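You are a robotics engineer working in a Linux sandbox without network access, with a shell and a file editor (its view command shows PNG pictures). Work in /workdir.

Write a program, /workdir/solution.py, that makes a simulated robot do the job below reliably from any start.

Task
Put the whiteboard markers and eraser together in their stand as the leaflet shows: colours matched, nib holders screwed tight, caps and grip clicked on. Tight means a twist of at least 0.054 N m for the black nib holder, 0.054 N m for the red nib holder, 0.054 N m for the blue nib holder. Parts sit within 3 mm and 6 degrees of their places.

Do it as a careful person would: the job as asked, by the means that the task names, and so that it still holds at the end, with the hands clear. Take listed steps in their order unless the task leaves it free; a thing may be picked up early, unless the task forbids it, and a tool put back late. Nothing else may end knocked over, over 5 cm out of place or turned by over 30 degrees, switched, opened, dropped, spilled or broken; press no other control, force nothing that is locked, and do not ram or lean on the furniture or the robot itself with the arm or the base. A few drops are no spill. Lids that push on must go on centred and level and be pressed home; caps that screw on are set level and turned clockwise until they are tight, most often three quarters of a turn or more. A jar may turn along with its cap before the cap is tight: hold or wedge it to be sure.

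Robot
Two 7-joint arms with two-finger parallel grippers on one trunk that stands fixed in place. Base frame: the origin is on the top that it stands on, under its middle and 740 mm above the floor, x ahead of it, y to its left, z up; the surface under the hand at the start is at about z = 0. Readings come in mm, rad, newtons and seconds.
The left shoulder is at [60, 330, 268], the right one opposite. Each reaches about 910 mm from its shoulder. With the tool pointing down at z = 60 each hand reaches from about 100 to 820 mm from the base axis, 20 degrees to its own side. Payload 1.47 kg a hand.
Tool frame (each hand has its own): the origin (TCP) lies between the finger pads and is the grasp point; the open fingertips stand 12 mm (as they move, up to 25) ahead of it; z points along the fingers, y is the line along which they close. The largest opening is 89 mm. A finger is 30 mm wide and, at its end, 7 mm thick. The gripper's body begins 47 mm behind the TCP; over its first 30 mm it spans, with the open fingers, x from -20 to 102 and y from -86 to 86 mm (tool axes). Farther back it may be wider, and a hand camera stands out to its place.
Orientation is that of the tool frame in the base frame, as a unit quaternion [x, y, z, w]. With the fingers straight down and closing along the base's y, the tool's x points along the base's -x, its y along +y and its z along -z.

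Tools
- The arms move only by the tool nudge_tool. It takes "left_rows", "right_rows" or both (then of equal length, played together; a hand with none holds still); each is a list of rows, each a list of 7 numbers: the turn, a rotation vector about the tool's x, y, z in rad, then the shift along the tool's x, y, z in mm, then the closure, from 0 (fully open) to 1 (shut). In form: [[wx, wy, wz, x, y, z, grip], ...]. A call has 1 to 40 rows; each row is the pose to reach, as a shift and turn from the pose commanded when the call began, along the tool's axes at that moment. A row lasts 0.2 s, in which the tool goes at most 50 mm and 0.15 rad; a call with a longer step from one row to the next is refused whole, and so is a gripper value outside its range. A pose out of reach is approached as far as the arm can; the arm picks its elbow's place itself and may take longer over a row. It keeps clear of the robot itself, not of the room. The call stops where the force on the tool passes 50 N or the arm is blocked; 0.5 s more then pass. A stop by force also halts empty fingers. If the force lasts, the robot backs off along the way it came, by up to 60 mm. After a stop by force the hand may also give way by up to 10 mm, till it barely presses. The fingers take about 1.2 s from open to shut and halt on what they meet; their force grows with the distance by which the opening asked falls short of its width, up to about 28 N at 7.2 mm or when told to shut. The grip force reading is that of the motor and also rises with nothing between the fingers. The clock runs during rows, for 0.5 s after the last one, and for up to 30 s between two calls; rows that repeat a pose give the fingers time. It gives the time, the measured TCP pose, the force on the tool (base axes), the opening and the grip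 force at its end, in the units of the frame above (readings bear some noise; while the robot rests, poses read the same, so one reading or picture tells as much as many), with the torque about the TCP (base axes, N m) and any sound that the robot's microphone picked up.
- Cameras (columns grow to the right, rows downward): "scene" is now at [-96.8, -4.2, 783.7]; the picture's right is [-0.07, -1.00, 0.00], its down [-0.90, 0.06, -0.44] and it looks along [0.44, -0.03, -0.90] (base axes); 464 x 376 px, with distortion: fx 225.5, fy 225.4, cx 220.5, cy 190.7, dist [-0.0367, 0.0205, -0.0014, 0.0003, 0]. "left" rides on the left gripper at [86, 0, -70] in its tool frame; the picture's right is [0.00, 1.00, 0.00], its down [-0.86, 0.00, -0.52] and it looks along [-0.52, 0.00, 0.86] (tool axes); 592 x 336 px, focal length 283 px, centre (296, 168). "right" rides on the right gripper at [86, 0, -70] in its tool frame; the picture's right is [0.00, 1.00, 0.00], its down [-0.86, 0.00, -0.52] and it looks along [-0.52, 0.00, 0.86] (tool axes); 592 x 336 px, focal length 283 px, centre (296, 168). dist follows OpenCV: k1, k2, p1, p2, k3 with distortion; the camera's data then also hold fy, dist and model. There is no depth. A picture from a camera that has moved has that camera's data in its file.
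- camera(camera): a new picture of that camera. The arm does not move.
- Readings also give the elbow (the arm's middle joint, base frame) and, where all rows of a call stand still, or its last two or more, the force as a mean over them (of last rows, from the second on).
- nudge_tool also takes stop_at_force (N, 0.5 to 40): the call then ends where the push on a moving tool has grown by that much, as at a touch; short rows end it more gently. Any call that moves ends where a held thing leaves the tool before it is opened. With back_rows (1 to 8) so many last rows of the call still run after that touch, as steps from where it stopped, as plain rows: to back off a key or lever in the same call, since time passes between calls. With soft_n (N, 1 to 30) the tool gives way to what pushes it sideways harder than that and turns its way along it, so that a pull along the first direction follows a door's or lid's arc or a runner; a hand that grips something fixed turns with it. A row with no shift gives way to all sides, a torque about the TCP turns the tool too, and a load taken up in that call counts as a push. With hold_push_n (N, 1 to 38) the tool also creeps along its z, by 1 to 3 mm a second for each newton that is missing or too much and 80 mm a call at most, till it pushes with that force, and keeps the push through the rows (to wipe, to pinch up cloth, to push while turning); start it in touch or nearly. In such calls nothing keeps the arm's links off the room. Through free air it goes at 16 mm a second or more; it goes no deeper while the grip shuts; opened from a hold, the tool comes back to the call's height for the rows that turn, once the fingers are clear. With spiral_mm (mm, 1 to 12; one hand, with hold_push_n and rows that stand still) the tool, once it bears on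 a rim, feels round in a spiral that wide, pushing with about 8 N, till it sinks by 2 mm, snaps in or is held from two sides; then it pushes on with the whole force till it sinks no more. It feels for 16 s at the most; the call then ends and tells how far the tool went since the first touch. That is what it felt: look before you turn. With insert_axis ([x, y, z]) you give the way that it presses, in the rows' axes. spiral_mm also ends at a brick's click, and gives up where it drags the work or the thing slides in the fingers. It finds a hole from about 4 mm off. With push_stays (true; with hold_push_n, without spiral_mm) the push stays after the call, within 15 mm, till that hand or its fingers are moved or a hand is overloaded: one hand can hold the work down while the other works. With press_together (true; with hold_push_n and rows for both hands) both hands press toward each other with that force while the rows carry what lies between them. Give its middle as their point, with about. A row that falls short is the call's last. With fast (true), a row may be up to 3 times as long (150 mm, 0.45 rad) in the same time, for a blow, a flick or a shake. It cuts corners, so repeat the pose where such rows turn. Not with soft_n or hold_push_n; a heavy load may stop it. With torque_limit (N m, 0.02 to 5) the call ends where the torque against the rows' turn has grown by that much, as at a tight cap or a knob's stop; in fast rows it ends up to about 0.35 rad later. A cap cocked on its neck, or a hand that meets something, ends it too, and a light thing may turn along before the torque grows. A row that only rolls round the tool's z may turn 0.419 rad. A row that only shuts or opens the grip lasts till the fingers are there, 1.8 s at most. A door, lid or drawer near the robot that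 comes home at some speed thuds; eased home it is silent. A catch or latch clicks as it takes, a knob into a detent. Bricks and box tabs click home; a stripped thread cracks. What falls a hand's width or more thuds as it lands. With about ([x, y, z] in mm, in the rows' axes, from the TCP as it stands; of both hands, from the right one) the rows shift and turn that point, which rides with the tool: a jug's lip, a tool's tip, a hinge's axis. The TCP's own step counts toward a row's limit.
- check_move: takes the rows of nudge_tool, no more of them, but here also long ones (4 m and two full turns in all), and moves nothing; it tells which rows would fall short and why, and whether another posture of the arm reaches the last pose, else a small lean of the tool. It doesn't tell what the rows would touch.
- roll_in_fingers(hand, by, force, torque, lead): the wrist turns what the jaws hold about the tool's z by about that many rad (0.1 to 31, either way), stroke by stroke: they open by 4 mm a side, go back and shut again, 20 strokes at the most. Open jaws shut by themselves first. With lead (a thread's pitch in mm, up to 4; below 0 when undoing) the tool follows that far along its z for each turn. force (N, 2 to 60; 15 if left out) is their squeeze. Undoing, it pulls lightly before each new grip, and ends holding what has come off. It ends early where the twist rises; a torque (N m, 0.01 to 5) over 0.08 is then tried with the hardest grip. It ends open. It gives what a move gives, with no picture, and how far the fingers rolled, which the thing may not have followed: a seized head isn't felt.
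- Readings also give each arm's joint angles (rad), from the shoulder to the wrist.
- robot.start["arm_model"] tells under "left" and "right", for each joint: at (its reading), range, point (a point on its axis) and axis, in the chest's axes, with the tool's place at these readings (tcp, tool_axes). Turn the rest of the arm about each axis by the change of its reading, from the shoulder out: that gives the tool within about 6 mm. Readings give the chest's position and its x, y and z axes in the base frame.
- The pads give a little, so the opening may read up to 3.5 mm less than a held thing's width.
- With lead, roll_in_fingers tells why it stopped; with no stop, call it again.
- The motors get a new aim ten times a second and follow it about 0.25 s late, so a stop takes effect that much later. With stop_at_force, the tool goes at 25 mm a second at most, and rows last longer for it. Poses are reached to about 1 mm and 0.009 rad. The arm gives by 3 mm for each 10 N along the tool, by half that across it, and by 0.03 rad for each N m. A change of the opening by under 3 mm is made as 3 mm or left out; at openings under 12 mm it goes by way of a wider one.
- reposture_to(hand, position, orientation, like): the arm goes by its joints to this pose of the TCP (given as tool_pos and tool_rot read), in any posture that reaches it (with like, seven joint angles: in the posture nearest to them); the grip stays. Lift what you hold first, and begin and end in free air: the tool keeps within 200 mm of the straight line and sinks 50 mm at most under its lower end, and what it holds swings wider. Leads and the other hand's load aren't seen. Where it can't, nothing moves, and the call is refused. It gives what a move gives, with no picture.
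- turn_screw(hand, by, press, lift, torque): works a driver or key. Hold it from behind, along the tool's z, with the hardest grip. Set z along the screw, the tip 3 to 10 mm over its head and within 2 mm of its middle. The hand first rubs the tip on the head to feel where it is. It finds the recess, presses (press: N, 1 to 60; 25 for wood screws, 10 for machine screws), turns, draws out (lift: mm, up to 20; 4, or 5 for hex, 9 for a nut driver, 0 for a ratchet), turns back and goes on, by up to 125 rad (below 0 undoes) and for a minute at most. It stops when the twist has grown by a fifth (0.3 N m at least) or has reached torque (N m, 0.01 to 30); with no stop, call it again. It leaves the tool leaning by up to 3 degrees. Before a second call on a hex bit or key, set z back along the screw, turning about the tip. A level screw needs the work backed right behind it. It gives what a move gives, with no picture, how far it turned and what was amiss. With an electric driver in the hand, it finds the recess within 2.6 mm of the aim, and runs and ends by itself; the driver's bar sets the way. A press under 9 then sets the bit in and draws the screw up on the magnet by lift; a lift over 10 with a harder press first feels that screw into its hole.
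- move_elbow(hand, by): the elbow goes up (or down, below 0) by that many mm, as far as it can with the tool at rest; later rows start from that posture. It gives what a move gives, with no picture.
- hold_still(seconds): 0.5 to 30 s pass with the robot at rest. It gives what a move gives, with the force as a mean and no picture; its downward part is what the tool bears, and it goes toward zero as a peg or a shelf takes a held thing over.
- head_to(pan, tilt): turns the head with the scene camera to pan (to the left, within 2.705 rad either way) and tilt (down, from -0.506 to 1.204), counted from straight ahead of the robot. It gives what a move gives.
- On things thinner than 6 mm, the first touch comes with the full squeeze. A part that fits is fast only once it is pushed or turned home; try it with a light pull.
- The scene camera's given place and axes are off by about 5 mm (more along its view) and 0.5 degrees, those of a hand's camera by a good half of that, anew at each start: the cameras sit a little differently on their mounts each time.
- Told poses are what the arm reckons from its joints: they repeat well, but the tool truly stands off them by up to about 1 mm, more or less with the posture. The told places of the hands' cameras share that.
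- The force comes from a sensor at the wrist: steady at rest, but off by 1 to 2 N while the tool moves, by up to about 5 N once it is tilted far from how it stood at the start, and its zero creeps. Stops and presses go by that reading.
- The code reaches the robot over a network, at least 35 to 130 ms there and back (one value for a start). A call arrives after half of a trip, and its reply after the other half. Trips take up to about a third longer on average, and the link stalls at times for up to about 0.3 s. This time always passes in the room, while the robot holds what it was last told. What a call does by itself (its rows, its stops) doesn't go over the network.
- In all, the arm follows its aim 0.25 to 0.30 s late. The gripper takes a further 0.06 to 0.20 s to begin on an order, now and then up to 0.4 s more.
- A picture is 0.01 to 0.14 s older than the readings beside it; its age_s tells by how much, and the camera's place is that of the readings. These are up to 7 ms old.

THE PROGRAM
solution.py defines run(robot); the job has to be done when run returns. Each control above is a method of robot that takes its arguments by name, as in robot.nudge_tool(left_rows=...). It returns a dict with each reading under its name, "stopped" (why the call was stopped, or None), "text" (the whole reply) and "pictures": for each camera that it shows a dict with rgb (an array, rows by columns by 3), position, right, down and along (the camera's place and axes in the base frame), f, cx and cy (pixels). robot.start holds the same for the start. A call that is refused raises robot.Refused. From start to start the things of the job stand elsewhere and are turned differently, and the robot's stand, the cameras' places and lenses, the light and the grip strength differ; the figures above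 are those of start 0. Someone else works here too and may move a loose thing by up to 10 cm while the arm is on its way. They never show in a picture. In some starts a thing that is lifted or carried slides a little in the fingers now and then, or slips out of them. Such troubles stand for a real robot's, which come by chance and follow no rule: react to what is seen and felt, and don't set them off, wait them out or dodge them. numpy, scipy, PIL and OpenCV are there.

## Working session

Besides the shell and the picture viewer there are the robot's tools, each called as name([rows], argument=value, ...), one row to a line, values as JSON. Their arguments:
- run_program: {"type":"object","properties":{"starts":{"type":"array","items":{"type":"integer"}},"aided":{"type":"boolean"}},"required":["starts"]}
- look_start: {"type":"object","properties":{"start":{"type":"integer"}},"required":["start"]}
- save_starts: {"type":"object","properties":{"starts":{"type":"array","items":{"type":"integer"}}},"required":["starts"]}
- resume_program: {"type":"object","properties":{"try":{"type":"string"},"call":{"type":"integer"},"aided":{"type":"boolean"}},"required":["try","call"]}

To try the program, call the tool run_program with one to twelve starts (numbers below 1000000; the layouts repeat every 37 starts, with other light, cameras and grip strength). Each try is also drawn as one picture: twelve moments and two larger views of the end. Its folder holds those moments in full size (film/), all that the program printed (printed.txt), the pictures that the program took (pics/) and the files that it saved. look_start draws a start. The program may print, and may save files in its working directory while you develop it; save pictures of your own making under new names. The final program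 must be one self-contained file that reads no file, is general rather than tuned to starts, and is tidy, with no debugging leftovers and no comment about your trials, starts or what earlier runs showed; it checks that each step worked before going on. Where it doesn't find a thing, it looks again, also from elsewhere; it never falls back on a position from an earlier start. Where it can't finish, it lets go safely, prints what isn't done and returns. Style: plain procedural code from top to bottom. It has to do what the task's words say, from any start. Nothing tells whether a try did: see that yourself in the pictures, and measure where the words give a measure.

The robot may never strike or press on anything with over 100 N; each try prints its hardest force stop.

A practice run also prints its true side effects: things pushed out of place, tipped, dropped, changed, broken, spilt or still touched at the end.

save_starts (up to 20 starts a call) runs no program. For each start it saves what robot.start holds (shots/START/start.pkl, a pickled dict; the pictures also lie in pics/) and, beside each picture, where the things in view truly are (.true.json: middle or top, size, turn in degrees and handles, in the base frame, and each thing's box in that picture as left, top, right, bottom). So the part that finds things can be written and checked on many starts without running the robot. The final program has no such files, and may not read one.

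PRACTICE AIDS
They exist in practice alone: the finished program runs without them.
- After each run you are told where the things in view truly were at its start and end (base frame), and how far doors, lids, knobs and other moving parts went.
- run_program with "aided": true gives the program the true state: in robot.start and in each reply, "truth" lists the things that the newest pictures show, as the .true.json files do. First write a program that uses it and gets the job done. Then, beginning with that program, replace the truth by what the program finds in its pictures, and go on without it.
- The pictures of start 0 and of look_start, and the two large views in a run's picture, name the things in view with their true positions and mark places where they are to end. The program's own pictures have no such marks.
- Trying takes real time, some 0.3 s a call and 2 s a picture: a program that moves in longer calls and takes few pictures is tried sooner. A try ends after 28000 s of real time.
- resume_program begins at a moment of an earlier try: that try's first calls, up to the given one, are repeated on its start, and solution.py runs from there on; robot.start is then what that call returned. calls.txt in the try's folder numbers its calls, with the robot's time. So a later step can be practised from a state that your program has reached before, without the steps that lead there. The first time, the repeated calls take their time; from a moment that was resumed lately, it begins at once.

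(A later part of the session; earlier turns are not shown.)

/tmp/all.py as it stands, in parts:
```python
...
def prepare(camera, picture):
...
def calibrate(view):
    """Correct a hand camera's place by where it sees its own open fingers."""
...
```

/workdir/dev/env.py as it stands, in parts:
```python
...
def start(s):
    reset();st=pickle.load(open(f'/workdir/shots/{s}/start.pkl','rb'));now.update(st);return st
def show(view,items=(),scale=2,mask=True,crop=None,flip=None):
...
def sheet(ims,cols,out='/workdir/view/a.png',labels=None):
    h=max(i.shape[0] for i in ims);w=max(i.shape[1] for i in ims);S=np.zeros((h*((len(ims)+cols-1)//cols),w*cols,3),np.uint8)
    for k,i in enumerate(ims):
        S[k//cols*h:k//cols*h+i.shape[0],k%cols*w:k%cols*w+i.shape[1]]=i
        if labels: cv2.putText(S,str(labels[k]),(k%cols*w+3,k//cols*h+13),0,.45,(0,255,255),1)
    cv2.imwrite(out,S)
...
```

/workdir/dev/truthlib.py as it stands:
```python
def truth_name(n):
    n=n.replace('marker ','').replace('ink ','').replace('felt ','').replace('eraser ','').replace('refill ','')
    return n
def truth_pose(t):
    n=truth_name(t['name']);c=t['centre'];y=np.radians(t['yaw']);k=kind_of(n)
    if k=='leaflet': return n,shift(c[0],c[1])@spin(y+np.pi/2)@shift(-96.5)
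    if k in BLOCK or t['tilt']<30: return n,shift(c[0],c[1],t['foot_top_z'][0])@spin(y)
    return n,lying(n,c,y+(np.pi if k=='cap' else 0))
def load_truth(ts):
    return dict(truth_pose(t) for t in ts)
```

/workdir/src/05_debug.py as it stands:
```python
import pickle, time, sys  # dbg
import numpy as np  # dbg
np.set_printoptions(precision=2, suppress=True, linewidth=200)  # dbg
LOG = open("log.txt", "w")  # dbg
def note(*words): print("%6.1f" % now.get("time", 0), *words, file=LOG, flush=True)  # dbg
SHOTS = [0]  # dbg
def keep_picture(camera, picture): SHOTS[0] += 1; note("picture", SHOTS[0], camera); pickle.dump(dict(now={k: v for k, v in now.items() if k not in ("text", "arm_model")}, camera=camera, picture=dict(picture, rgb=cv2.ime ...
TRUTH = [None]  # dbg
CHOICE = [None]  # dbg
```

View /workdir/view/a.png

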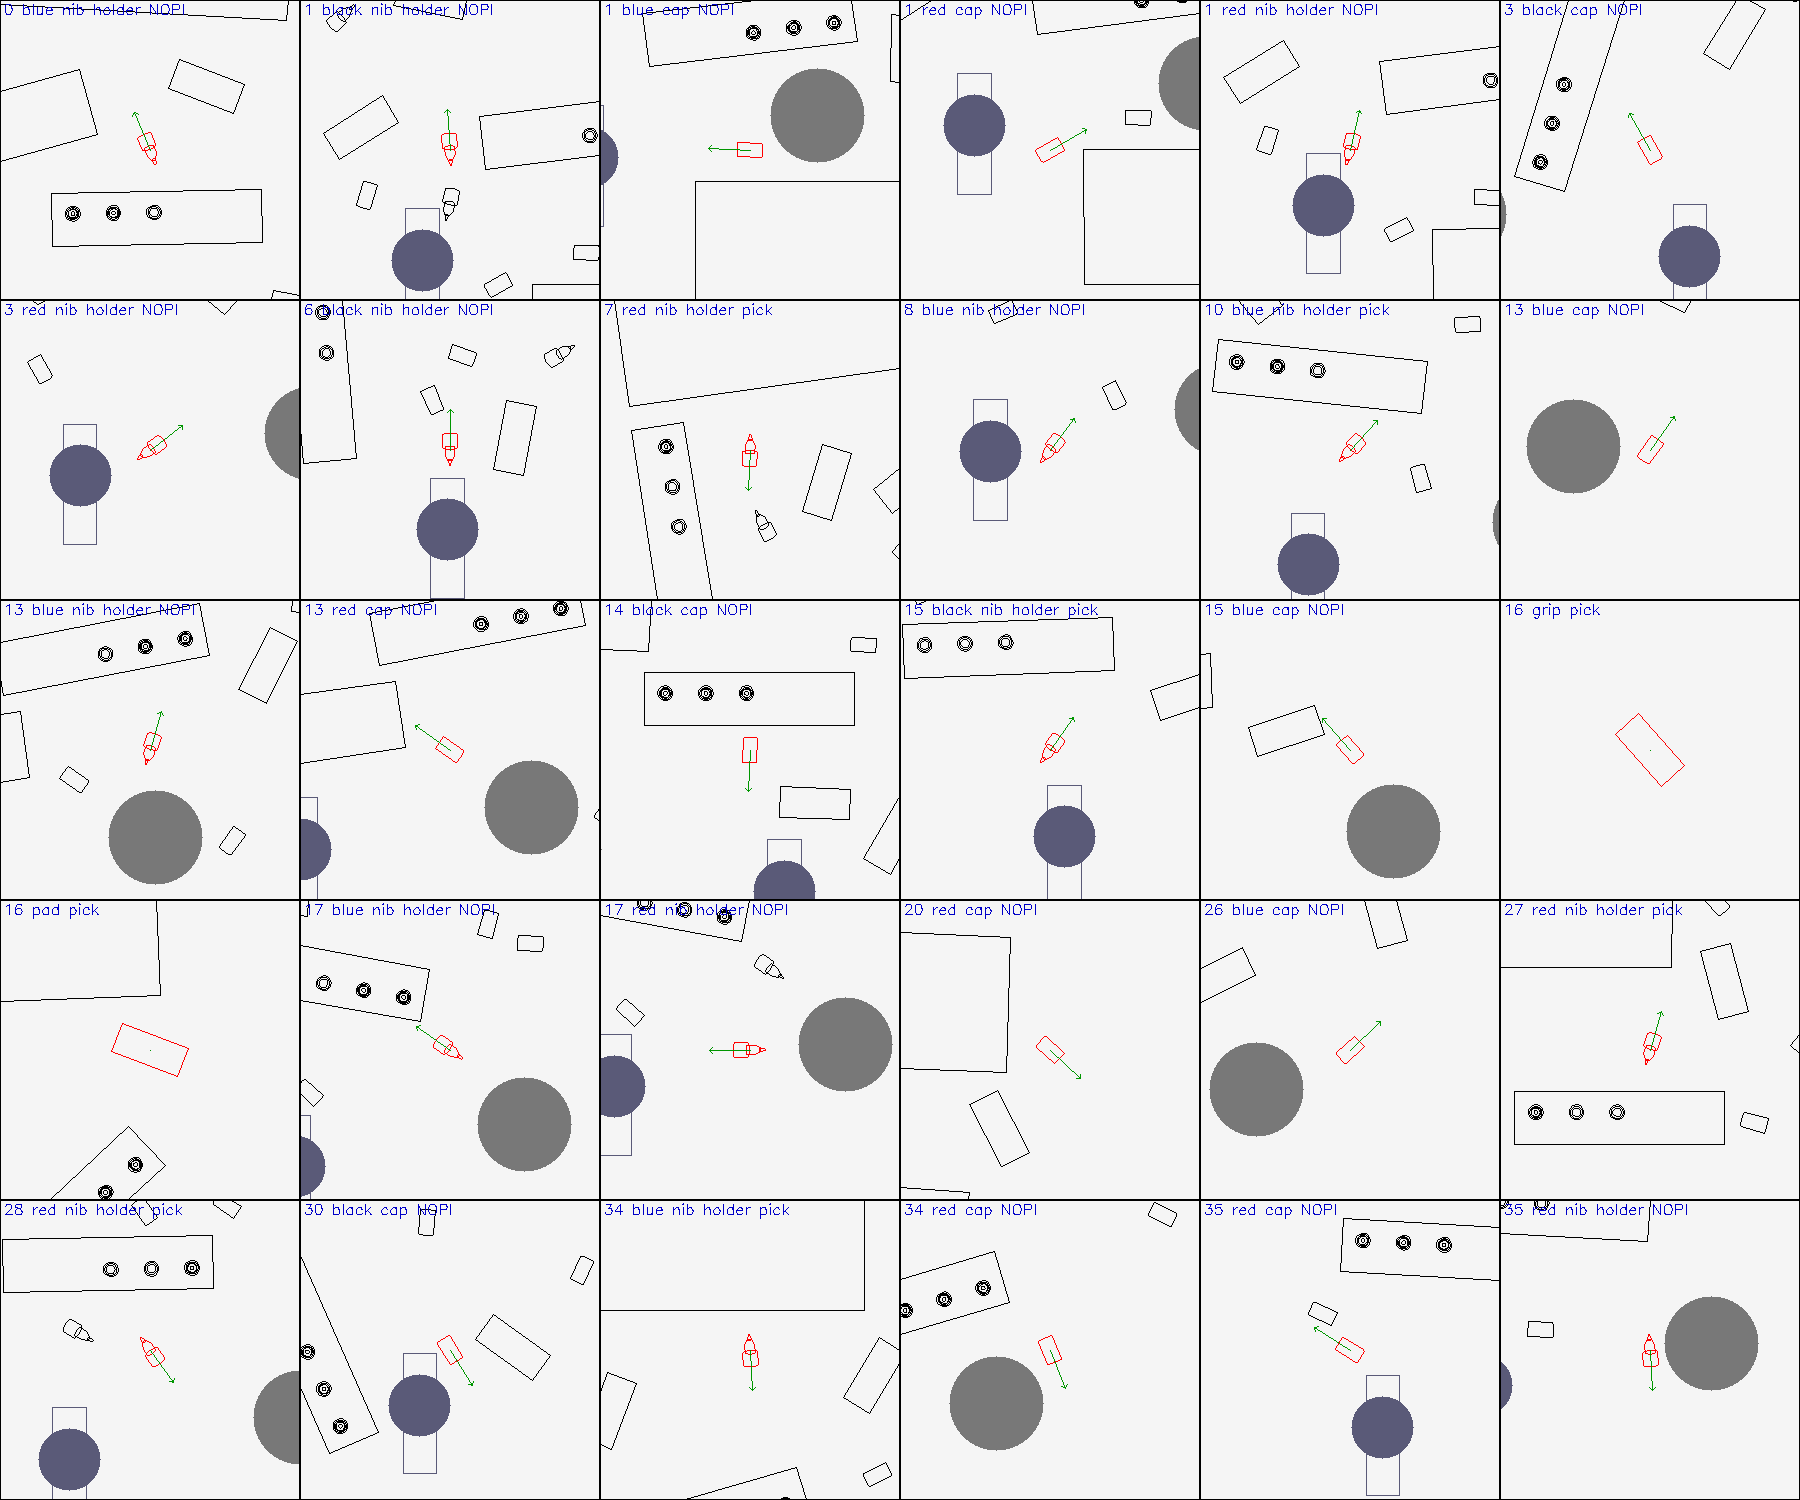

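```bash
cd /workdir; for r in 012 013 014; do echo == $r; sed -n '/^def run/,$p' runs/${r}_start2/solution.py | cut -c1-220 | head -50; cat runs/${r}_start2/log.txt runs/${r}_start2/printed.txt 2>/dev/null | cut -c1-230 | head -48; done
```

```text
== 012
def run(robot):
    np.set_printoptions(precision=2,suppress=True,linewidth=150)
    call(robot,'hold_still',seconds=0.5);h='right'
    s=V(269.8,84.6,0);p=s+Z*120;R=pose(h)[1]
    def reset():
      call(robot,'nudge_tool',right_rows=[[0,0,0,0,0,0,1]]*5,hold_push_n=1) if ST['r'][h+'_grip_width']<25 else 0
      p1,R1=pose(h);go(robot,h,p1,R1,G(36));go(robot,h,p,R,G(36));go(robot,h,p,R,1)
    for f in(22,30,37):
      reset()
      call(robot,'nudge_tool',right_rows=[[0,0,0,0,0,0,1]]*8,hold_push_n=f);tw(robot,h,'push %d'%f)
      for i in range(6):
        call(robot,'nudge_tool',right_rows=[[0,0,0.05,0,0,0,1],[0,0,0.1,0,0,0,1]],hold_push_n=f);tw(robot,h,' step')
      call(robot,'nudge_tool',right_rows=[[0,0,0.1*(j+1),0,0,0,1] for j in range(6)],hold_push_n=f);tw(robot,h,' long')
      call(robot,'nudge_tool',right_rows=[[0,0,0.3*(j+1),0,0,0,1] for j in range(3)],hold_push_n=f);tw(robot,h,' fast')
    reset()
    for i in range(5):
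        call(robot,'nudge_tool',right_rows=[[0,0,-0.05,0,0,0,1],[0,0,-0.1,0,0,0,1]],hold_push_n=30);tw(robot,h,' undo')
    p1,R1=pose(h);go(robot,h,p1,R1,G(36))
push 22 [272.5, 89.0, 119.4] [-0.8, -3.0, 21.5] [-0.14, 0.07, 0.0] barrel 151.0 4 rel -8.0 
 step [272.4, 88.7, 118.1] [0.2, -2.6, 19.2] [-0.12, -0.01, 0.07] barrel 150.0 3 rel -8.0 
 step [272.7, 88.9, 117.9] [-0.1, -2.9, 21.0] [-0.16, -0.01, 0.04] barrel 149.0 4 rel -12.0 
 step [272.8, 88.5, 117.6] [0.0, -3.4, 21.0] [-0.18, 0.01, 0.05] barrel 148.0 4 rel -16.0 
 step [272.9, 88.2, 117.5] [-0.3, -4.5, 21.4] [-0.3, -0.07, 0.06] barrel 146.0 4 rel -20.0 
 step [273.0, 88.2, 117.3] [-0.9, -5.3, 21.8] [-0.26, -0.12, 0.06] barrel 145.0 3 rel -24.0 
 step [272.7, 88.0, 117.1] [-0.7, -5.0, 21.7] [-0.32, -0.05, 0.06] barrel 142.0 3 rel -26.0 
 long [272.1, 87.2, 115.9] [-1.6, -5.6, 21.2] [-0.47, 0.12, 0.07] barrel 110.0 3 rel -27.0 
 fast [271.3, 87.9, 115.6] [-1.5, -6.2, 20.4] [-0.24, 0.32, 0.09] barrel 58.0 4 rel -26.0 
push 30 [273.8, 89.3, 115.1] [1.0, -4.9, 29.3] [-0.26, -0.01, 0.02] barrel 58.0 4 rel -27.0 
 step [273.5, 88.4, 111.9] [2.2, -3.4, 23.8] [-0.21, -0.02, 0.09] barrel 55.0 3 rel -26.0 
 step [274.0, 88.1, 111.6] [0.1, -6.1, 29.6] [-0.32, -0.08, 0.15] barrel 52.0 3 rel -27.0 
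 step [273.7, 88.3, 111.5] [-0.1, -6.2, 29.8] [-0.37, -0.05, 0.16] barrel 47.0 3 rel -27.0 
 step [273.7, 88.1, 111.2] [1.4, -7.2, 29.2] [-0.39, -0.02, 0.11] barrel 42.0 3 rel -27.0 
 step [274.5, 87.4, 111.1] [1.4, -7.0, 29.9] [-0.45, -0.01, 0.11] barrel 36.0 3 rel -26.0 
 step [274.6, 87.1, 111.2] [2.1, -8.4, 30.2] [-0.48, -0.09, 0.16] barrel 31.0 3 rel -27.0 
 long [272.5, 85.5, 111.0] [-1.4, -10.4, 30.5] [-0.62, 0.2, 0.13] barrel -4.0 2 rel -26.0 
 fast [270.1, 86.6, 107.4] [-3.0, -5.8, 21.4] [-0.24, 0.27, 0.09] barrel -47.0 3 rel -27.0 
push 37 [272.6, 89.6, 111.1] [-2.6, -8.3, 37.8] [-0.38, 0.05, -0.01] barrel -48.0 3 rel -26.0 
 step [273.6, 89.4, 111.0] [-2.6, -8.1, 38.0] [-0.39, -0.01, 0.1] barrel -52.0 3 rel -27.0 
 step [274.1, 89.2, 111.0] [-0.6, -9.0, 37.9] [-0.51, -0.09, 0.14] barrel -57.0 3 rel -27.0 
 step [273.8, 89.0, 110.8] [-0.9, -9.0, 35.2] [-0.37, -0.02, 0.13] barrel -62.0 3 rel -27.0 
 step [273.2, 87.8, 102.9] [0.9, -3.8, 22.0] [-0.32, -0.12, 0.02] barrel -64.0 2 rel -27.0 
 step [274.0, 87.2, 96.0] [0.5, -5.4, 24.3] [-0.42, -0.02, 0.0] barrel -65.0 1 rel -26.0 
 step [274.2, 86.5, 89.2] [1.7, -8.0, 25.8] [-0.59, -0.08, 0.05] barrel -64.0 1 rel -27.0 
 long [274.1, 84.3, 85.0] [-2.2, -18.5, 37.1] [-0.83, 0.26, 0.18] barrel -96.0 1 rel -27.0 
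 fast [270.5, 82.8, 84.3] [-7.0, -20.3, 37.3] [-0.7, 0.46, 0.18] barrel -148.0 1 rel -26.0 
 undo [271.8, 88.0, 119.0] [-0.8, -2.3, 18.9] [-0.17, 0.01, -0.01] barrel -144.0 2 rel -26.0 
 undo [272.3, 89.6, 116.0] [-1.1, -3.5, 23.9] [-0.12, 0.04, -0.04] barrel -143.0 3 rel -26.0 
 undo [272.2, 89.8, 112.9] [-2.3, -2.4, 23.6] [-0.05, -0.03, -0.04] barrel -140.0 3 rel -25.0 
 undo [272.0, 90.4, 111.8] [-3.4, -4.4, 30.0] [-0.22, 0.08, -0.06] barrel -139.0 3 rel -21.0 
 undo [271.3, 90.6, 111.9] [-4.4, -5.2, 32.8] [-0.19, 0.16, -0.04] barrel -136.0 3 rel -18.0 
== 013
def run(robot):
    np.set_printoptions(precision=2,suppress=True,linewidth=150)
    call(robot,'hold_still',seconds=0.5);h='right'
    s=V(269.8,84.6,0);p=s+Z*133;R=pose(h)[1]
    go(robot,h,p,R,G(36));go(robot,h,p,R,1)
    for f in(20,28):
      call(robot,'nudge_tool',right_rows=[[0,0,0,0,0,0,1]]*8,hold_push_n=f);tw(robot,h,'push %d'%f)
      for i in range(4):
        call(robot,'nudge_tool',right_rows=[[0,0,0.1*(j+1),0,0,0,1] for j in range(3)],hold_push_n=f);tw(robot,h,' step')
    call(robot,'nudge_tool',right_rows=[[0,0,0,0,0,-10,1]]*2);st('ease',h)
    p1,R1=pose(h);go(robot,h,p1,R1,G(36));go(robot,h,s+Z*280,R1,G(40))
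    T=truth(robot,'red marker cap','felt','grip')
    n=T['red marker cap'];y=np.radians(n['yaw']);a=V(np.cos(y),np.sin(y),0);B=np.array(n['centre'])*[1,1,0]+Z*10.5-18*a
    th=45;R=down(n['yaw'],-th);C=(B+a*24)*[1,1,0]+Z*1.8;p=C-R@V(-15,0,25.3)
    repose(robot,h,best(h,p+Z*150,R));go(robot,h,p+Z*50,R,G(45));go(robot,h,p,R,G(45),step=15);st('at',h);log(p);go(robot,h,p,R,1);st('grip',h)
    go(robot,h,p+Z*200,R,1);snap(robot,h,'c1')
    Bt=R.T@(B-p);R2=down(40,90-th);p2=s+Z*136-R2@Bt
    repose(robot,h,best(h,p2+Z*60,R2));go(robot,h,p2,R2,1);snap(robot,h,'c2')
    go(robot,h,p2-Z*35,R2,1,step=2,stop_at_force=3);st('down',h);log('base',pose(h)[0]+R2@Bt);snap(robot,h,'c3');truth(robot,'red marker cap')
    p=pose(h)[0];go(robot,h,p,R2,G(40));go(robot,h,p-R2[:,2]*50+Z*30,R2,G(40));truth(robot,'red marker cap')
    R=down(40);go(robot,h,s+Z*200,R,G(40));go(robot,h,s+Z*185,R,1);snap(robot,h,'c4')
    go(robot,h,s+Z*150,R,1,step=2,stop_at_force=3);st('touch',h)
    for f in(10,20,30,38):
        call(robot,'nudge_tool',right_rows=[[0,0,0,0,0,0,1]]*6,hold_push_n=f);st('press',h)
    go(robot,h,s+Z*240,R,G(60));truth(robot,'red marker cap');snap(robot,h,'c5')
    u=V(np.cos(np.radians(-87)),np.sin(np.radians(-87)),0);t=V(262,80.5,0)+88*u
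    for name,ztip,zend in(('felt pad',6.5,30),('eraser grip',5,44)):
        n=T[name];c=np.array(n['centre'])*[1,1,0];yy=n['yaw']%180-(180 if n['yaw']%180>120 else 0);R=down(yy);zt=ztip+23.6
        go(robot,h,c+Z*240,R,G(64));go(robot,h,c+Z*zt,R,G(64));st('at',h);go(robot,h,c+Z*zt,R,1);st('grip',h)
        go(robot,h,c+Z*150,R,1);R=down(93);go(robot,h,t+Z*150,R,1);go(robot,h,t+Z*(zt+zend+12),R,1);snap(robot,h,name[0]+'1')
        go(robot,h,t+Z*(zt+zend-6),R,1,step=2,stop_at_force=3);st('down',h);truth(robot,name);snap(robot,h,name[0]+'2')
        for f in ((8,) if name[0]=='f' else (10,20,30)):
            call(robot,'nudge_tool',right_rows=[[0,0,0,0,0,0,1]]*6,hold_push_n=f);st('press',h)
        call(robot,'nudge_tool',right_rows=[[0,0,0,0,0,0,1]]*6,hold_push_n=1)
        p=pose(h)[0];go(robot,h,p,R,G(60));go(robot,h,t+Z*240,R,G(60));truth(robot,name)
    look(robot,h,t+Z*50,down(20,20),150,'e3')
push 20 [272.3, 88.6, 131.8] [-0.4, -1.8, 19.5] [-0.14, 0.06, 0.0] 14.4 barrel 151.0 3 rel -8.0
 step [272.7, 88.6, 131.4] [0.0, -1.8, 19.1] [-0.16, -0.02, 0.05] 14.4 barrel 148.0 3 rel -19.0
 step [272.1, 88.0, 130.7] [-0.8, -3.4, 19.7] [-0.29, 0.0, 0.05] 14.4 barrel 143.0 3 rel -27.0
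 step [272.7, 87.5, 130.5] [0.4, -4.4, 20.6] [-0.41, 0.06, 0.05] 14.4 barrel 126.0 3 rel -27.0
 step [272.1, 87.3, 130.4] [-0.6, -3.8, 18.3] [-0.34, 0.06, 0.05] 14.4 barrel 109.0 2 rel -26.0
push 28 [272.1, 88.7, 130.1] [-2.7, -5.3, 27.5] [-0.38, 0.19, 0.0] 14.8 barrel 109.0 3 rel -27.0
 step [272.0, 87.8, 129.9] [-2.1, -7.0, 28.3] [-0.54, 0.31, 0.08] 14.8 barrel 93.0 3 rel -26.0
 step [271.9, 88.1, 129.7] [-1.9, -5.5, 25.8] [-0.41, 0.39, 0.1] 14.4 barrel 76.0 3 rel -27.0
 step [271.9, 88.7, 129.6] [-1.6, -6.0, 28.0] [-0.41, 0.35, 0.08] 14.4 barrel 59.0 4 rel -27.0
 step [271.4, 88.7, 129.7] [-3.1, -6.3, 27.0] [-0.24, 0.32, 0.03] 14.4 barrel 41.0 4 rel -26.0
ease 301.5 [271.2, 87.4, 130.0] [-0.4, -0.9, 9.6] [-0.01, 0.19, 0.0] 14.4 28.3 
    felt pad [411.0, 86.0, 9.0] -159.0 0 [0.0, 18.0]
    red marker cap [273.0, -307.0, 11.0] -6.0 90 [0.0, 21.0]
    eraser grip [413.0, -55.0, 10.0] 1.0 0 [0.0, 20.0]
at 310.8 [286.7, -308.6, 30.5] [0.5, 1.0, -0.5] [-0.09, 0.11, 0.11] 44.8 0.0 
[ 286.21 -308.39   30.3 ]
grip 312.1 [286.5, -308.5, 30.5] [0.6, 0.7, -0.6] [-0.06, 0.15, 0.09] 20.9 26.9 
down 319.1 [254.4, 72.2, 162.9] [0.2, -0.9, 0.4] [0.13, -0.02, 0.08] 20.9 27.6 stopped in row 5 (right hand): the force on the tool changed by as much as was asked; the commanded pose now lies on the row's line, as far along as th
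base [269.56  84.92 131.62]
    red marker cap [270.0, 85.0, 150.0] -140.0 180 [132.0, 168.0]
    red marker cap [474.0, 195.0, 10.0] -152.0 89 [-5.0, 25.0]
touch 329.1 [270.4, 85.0, 156.2] [-0.1, 0.3, 1.0] [-0.06, -0.02, 0.0] 0.0 22.7 stopped in row 18 (right hand): the force on the tool changed by as much as was asked; the commanded pose now lies on the row's line, as far along as t
press 330.9 [271.2, 86.8, 155.7] [0.0, 0.3, 9.6] [-0.08, 0.02, 0.0] 0.0 22.0 
press 332.7 [272.1, 89.3, 155.5] [0.5, -0.7, 20.0] [-0.08, 0.02, 0.0] 0.0 21.9 
press 334.5 [273.2, 90.9, 155.2] [0.3, -2.2, 29.8] [-0.07, 0.05, -0.01] 0.0 22.2 
press 336.2 [274.5, 92.1, 155.1] [-0.4, -4.5, 38.2] [-0.12, 0.1, -0.01] 0.0 22.1 
    red marker cap [474.0, 195.0, 10.0] -152.0 89 [-5.0, 25.0]
at 340.9 [410.4, 87.3, 29.7] [-0.6, 0.0, 0.0] [0.0, -0.08, 0.01] 64.1 0.1 
grip 342.2 [411.1, 86.0, 30.9] [-0.5, 0.0, 1.3] [0.01, -0.07, 0.0] 43.9 27.4 
down 349.4 [266.0, -7.5, 62.1] [-0.7, -0.2, 0.3] [0.01, -0.09, 0.0] 43.9 27.3 stopped in row 7 (right hand): the force on the tool changed by as much as was asked; the commanded pose now lies on the row's line, as far along as the
    felt pad [266.0, -7.0, 40.0] -87.0 0 [31.0, 49.0]
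press 351.3 [267.0, -7.1, 62.1] [0.7, -6.6, 9.9] [0.25, 0.2, 0.09] 43.9 27.3 
    felt pad [267.0, -7.0, 40.0] -87.0 0 [31.0, 49.0]
at 360.9 [414.1, -55.0, 28.6] [-0.3, -0.3, -0.2] [0.04, -0.05, 0.0] 64.1 0.0 
grip 362.4 [412.8, -54.8, 29.0] [-0.4, 0.3, 0.0] [-0.04, -0.06, -0.01] 43.9 26.8 
down 370.0 [266.8, -7.5, 74.8] [-0.1, 0.4, 0.0] [-0.02, -0.01, 0.0] 43.9 27.3 stopped in row 8 (right hand): the force on the tool changed by as much as was asked; the commanded pose now lies on the row's line, as far along as the
    eraser grip [267.0, -7.0, 56.0] 93.0 0 [46.0, 67.0]
press 371.9 [266.9, -7.0, 74.6] [-1.4, -2.3, 11.0] [-0.09, 0.07, -0.06] 43.9 27.8 
press 373.7 [266.9, -6.9, 74.3] [-2.4, -6.5, 21.0] [-0.19, 0.12, -0.11] 43.9 27.3 
press 375.5 [266.6, -7.0, 73.2] [-3.1, -10.8, 29.5] [-0.28, 0.21, -0.1] 43.9 27.5 heard: snap
    eraser grip [267.0, -7.0, 55.0] 93.0 0 [45.0, 65.0]
== 014
def run(robot):
    np.set_printoptions(precision=2,suppress=True,linewidth=150)
    call(robot,'hold_still',seconds=0.5);h='right'
    s=V(269.8,84.6,0);p=s+Z*133;R=pose(h)[1]
    go(robot,h,p,R,G(36));go(robot,h,p,R,1)
    for f in(34,):
      call(robot,'nudge_tool',right_rows=[[0,0,0,0,0,0,1]]*8,hold_push_n=f);tw(robot,h,'push %d'%f)
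      for i in range(4):
        call(robot,'nudge_tool',right_rows=[[0,0,0.1*(j+1),0,0,0,1] for j in range(3)],hold_push_n=f);tw(robot,h,' step')
    call(robot,'nudge_tool',right_rows=[[0,0,0,0,0,-10,1]]*2);st('ease',h)
    p1,R1=pose(h);go(robot,h,p1,R1,G(36));go(robot,h,s+Z*280,R1,G(40))
    T=truth(robot,'black marker cap','felt','grip')
    n=T['black marker cap'];n['yaw']+=180;y=np.radians(n['yaw']);a=V(np.cos(y),np.sin(y),0);B=np.array(n['centre'])*[1,1,0]+Z*10.5-18*a
    th=45;R=down(n['yaw'],-th);C=(B+a*24)*[1,1,0]+Z*1.8;p=C-R@V(-15,0,25.3)
    repose(robot,h,best(h,p+Z*150,R));go(robot,h,p+Z*50,R,G(45));go(robot,h,p,R,G(45),step=15);st('at',h);log(p);go(robot,h,p,R,1);st('grip',h)
    go(robot,h,p+Z*200,R,1);snap(robot,h,'c1')
    Bt=R.T@(B-p);R2=down(40,90-th);p2=s+Z*136-R2@Bt
    repose(robot,h,best(h,p2+Z*60,R2));go(robot,h,p2,R2,1);snap(robot,h,'c2')
    go(robot,h,p2-Z*35,R2,1,step=2,stop_at_force=3);st('down',h);log('base',pose(h)[0]+R2@Bt);snap(robot,h,'c3');truth(robot,'black marker cap')
    p=pose(h)[0];go(robot,h,p,R2,G(40));go(robot,h,p-R2[:,2]*50+Z*30,R2,G(40));truth(robot,'black marker cap')
    R=down(40);go(robot,h,s+Z*200,R,G(40));go(robot,h,s+Z*195,R,1);snap(robot,h,'c4')
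    go(robot,h,s+Z*150,R,1,step=2,stop_at_force=3);st('touch',h)
    p0=pose(h)[0]
    for k in range(8):
        d=R.T@((p0-pose(h)[0])*[1,1,0]+V(-.45,-.89,0)*1.1-Z*1.6)
        r=call(robot,'nudge_tool',right_rows=[[0,0,0,*map(float,d),1]]*2);st('press',h)
        if 'heard' in r['text']: break
    go(robot,h,s+Z*240,R,G(60));truth(robot,'black marker cap');snap(robot,h,'c5')
    look(robot,h,s+Z*110,down(20,45),130,'c6')
push 34 [273.2, 90.2, 130.5] [-2.5, -5.9, 33.8] [-0.25, 0.12, -0.01] 14.4 barrel 151.0 4 rel -8.0
 step [273.5, 89.8, 130.3] [-1.5, -6.6, 33.1] [-0.38, -0.04, 0.08] 14.4 barrel 150.0 4 rel -24.0
 step [272.9, 89.0, 130.0] [-1.6, -7.5, 33.3] [-0.58, 0.03, 0.11] 14.4 barrel 140.0 3 rel -27.0
 step [273.3, 88.4, 129.7] [-0.6, -8.0, 33.8] [-0.72, 0.16, 0.13] 14.4 barrel 128.0 3 rel -27.0
 step [272.9, 87.7, 129.7] [-2.6, -8.7, 34.4] [-0.75, 0.29, 0.1] 14.4 barrel 111.0 3 rel -27.0
ease 294.0 [271.8, 86.7, 130.0] [0.4, -3.5, 14.8] [-0.36, 0.13, 0.01] 14.4 28.2 
    felt pad [411.0, 86.0, 9.0] -159.0 0 [0.0, 18.0]
    black marker cap [195.0, -205.0, 11.0] -133.0 90 [0.0, 21.0]
    eraser grip [413.0, -55.0, 10.0] 1.0 0 [0.0, 20.0]
at 305.8 [204.8, -195.3, 31.2] [0.4, 1.2, 0.3] [-0.11, 0.01, 0.06] 44.8 0.0 
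[ 204.06 -195.29   30.3 ]
grip 307.1 [203.5, -195.2, 30.2] [0.3, 1.4, 0.0] [-0.13, 0.04, 0.08] 20.9 28.2 
down 320.6 [255.3, 72.8, 137.7] [-0.3, -1.0, 0.8] [0.12, -0.04, 0.06] 20.9 27.8 stopped in row 18 (right hand): the force on the tool changed by as much as was asked; the commanded pose now lies on the row's line, as far along as 
base [270.46  85.52 106.42]
    black marker cap [270.0, 85.0, 124.0] -140.0 0 [106.0, 143.0]
    black marker cap [270.0, 85.0, 124.0] -141.0 0 [106.0, 142.0]
touch 330.1 [269.6, 84.3, 166.6] [0.0, 0.5, 0.1] [-0.09, 0.01, 0.0] 0.0 21.7 stopped in row 17 (right hand): the force on the tool changed by as much as was asked; the commanded pose now lies on the row's line, as far along as the
press 331.1 [269.1, 83.9, 166.5] [0.4, 0.3, 2.6] [-0.05, 0.05, 0.0] 0.0 21.6 
press 332.1 [269.6, 84.0, 166.4] [0.2, 0.1, 4.2] [-0.03, 0.04, 0.0] 0.0 22.2 
press 333.1 [269.6, 83.8, 166.3] [0.1, 0.1, 6.9] [-0.04, 0.04, 0.0] 0.0 22.6 
press 334.1 [268.9, 83.9, 166.2] [0.3, 0.2, 8.8] [-0.06, 0.03, 0.0] 0.0 21.8 
press 335.1 [269.3, 84.2, 165.9] [0.3, 0.1, 11.8] [-0.06, 0.06, 0.0] 0.0 21.9 
press 336.1 [269.1, 83.7, 166.0] [0.6, 0.0, 13.5] [0.0, 0.08, -0.01] 0.0 22.1 
press 337.1 [269.2, 83.6, 165.0] [-0.2, 0.2, 14.8] [-0.12, 0.06, 0.0] 0.0 22.2 heard: snap
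    black marker cap [269.0, 85.0, 123.0] -142.0 0 [105.0, 141.0]
```

```bash
cd /workdir; cat > dev/t_col.py <<'EOF'
exec(open('/workdir/dev/env.py').read())
note=lambda *a:None
def paint(v):
    m=v['maps'];im=np.zeros(v['rgb'].shape,np.float32)
    for k,c in dict(red=(0,0,255),blue=(255,0,0),green=(0,255,0),black=(200,0,200),light=(255,255,255),wood=(40,70,100)).items(): im+=m[k][...,None]*c
    im=np.clip(im,0,255).astype(np.uint8);im[v['seen']<.5]//=2
    return np.ascontiguousarray(im[::-1,::-1]) if v['camera']!='scene' else im
ims=[]
for s,h in eval(sys.argv[1]):
    st=start(s);v=prepare(h,st['pictures'][h]);calibrate(v);v=prepare(h,st['pictures'][h])
    ims+=[show(v,scale=1.5,mask=False),cv2.resize(paint(v),None,fx=1.5,fy=1.5,interpolation=0)]
sheet(ims,2)
EOF
python3 dev/t_col.py "[(0,'left'),(2,'left'),(18,'right'),(32,'right')]"
```

```text
(no output)
```

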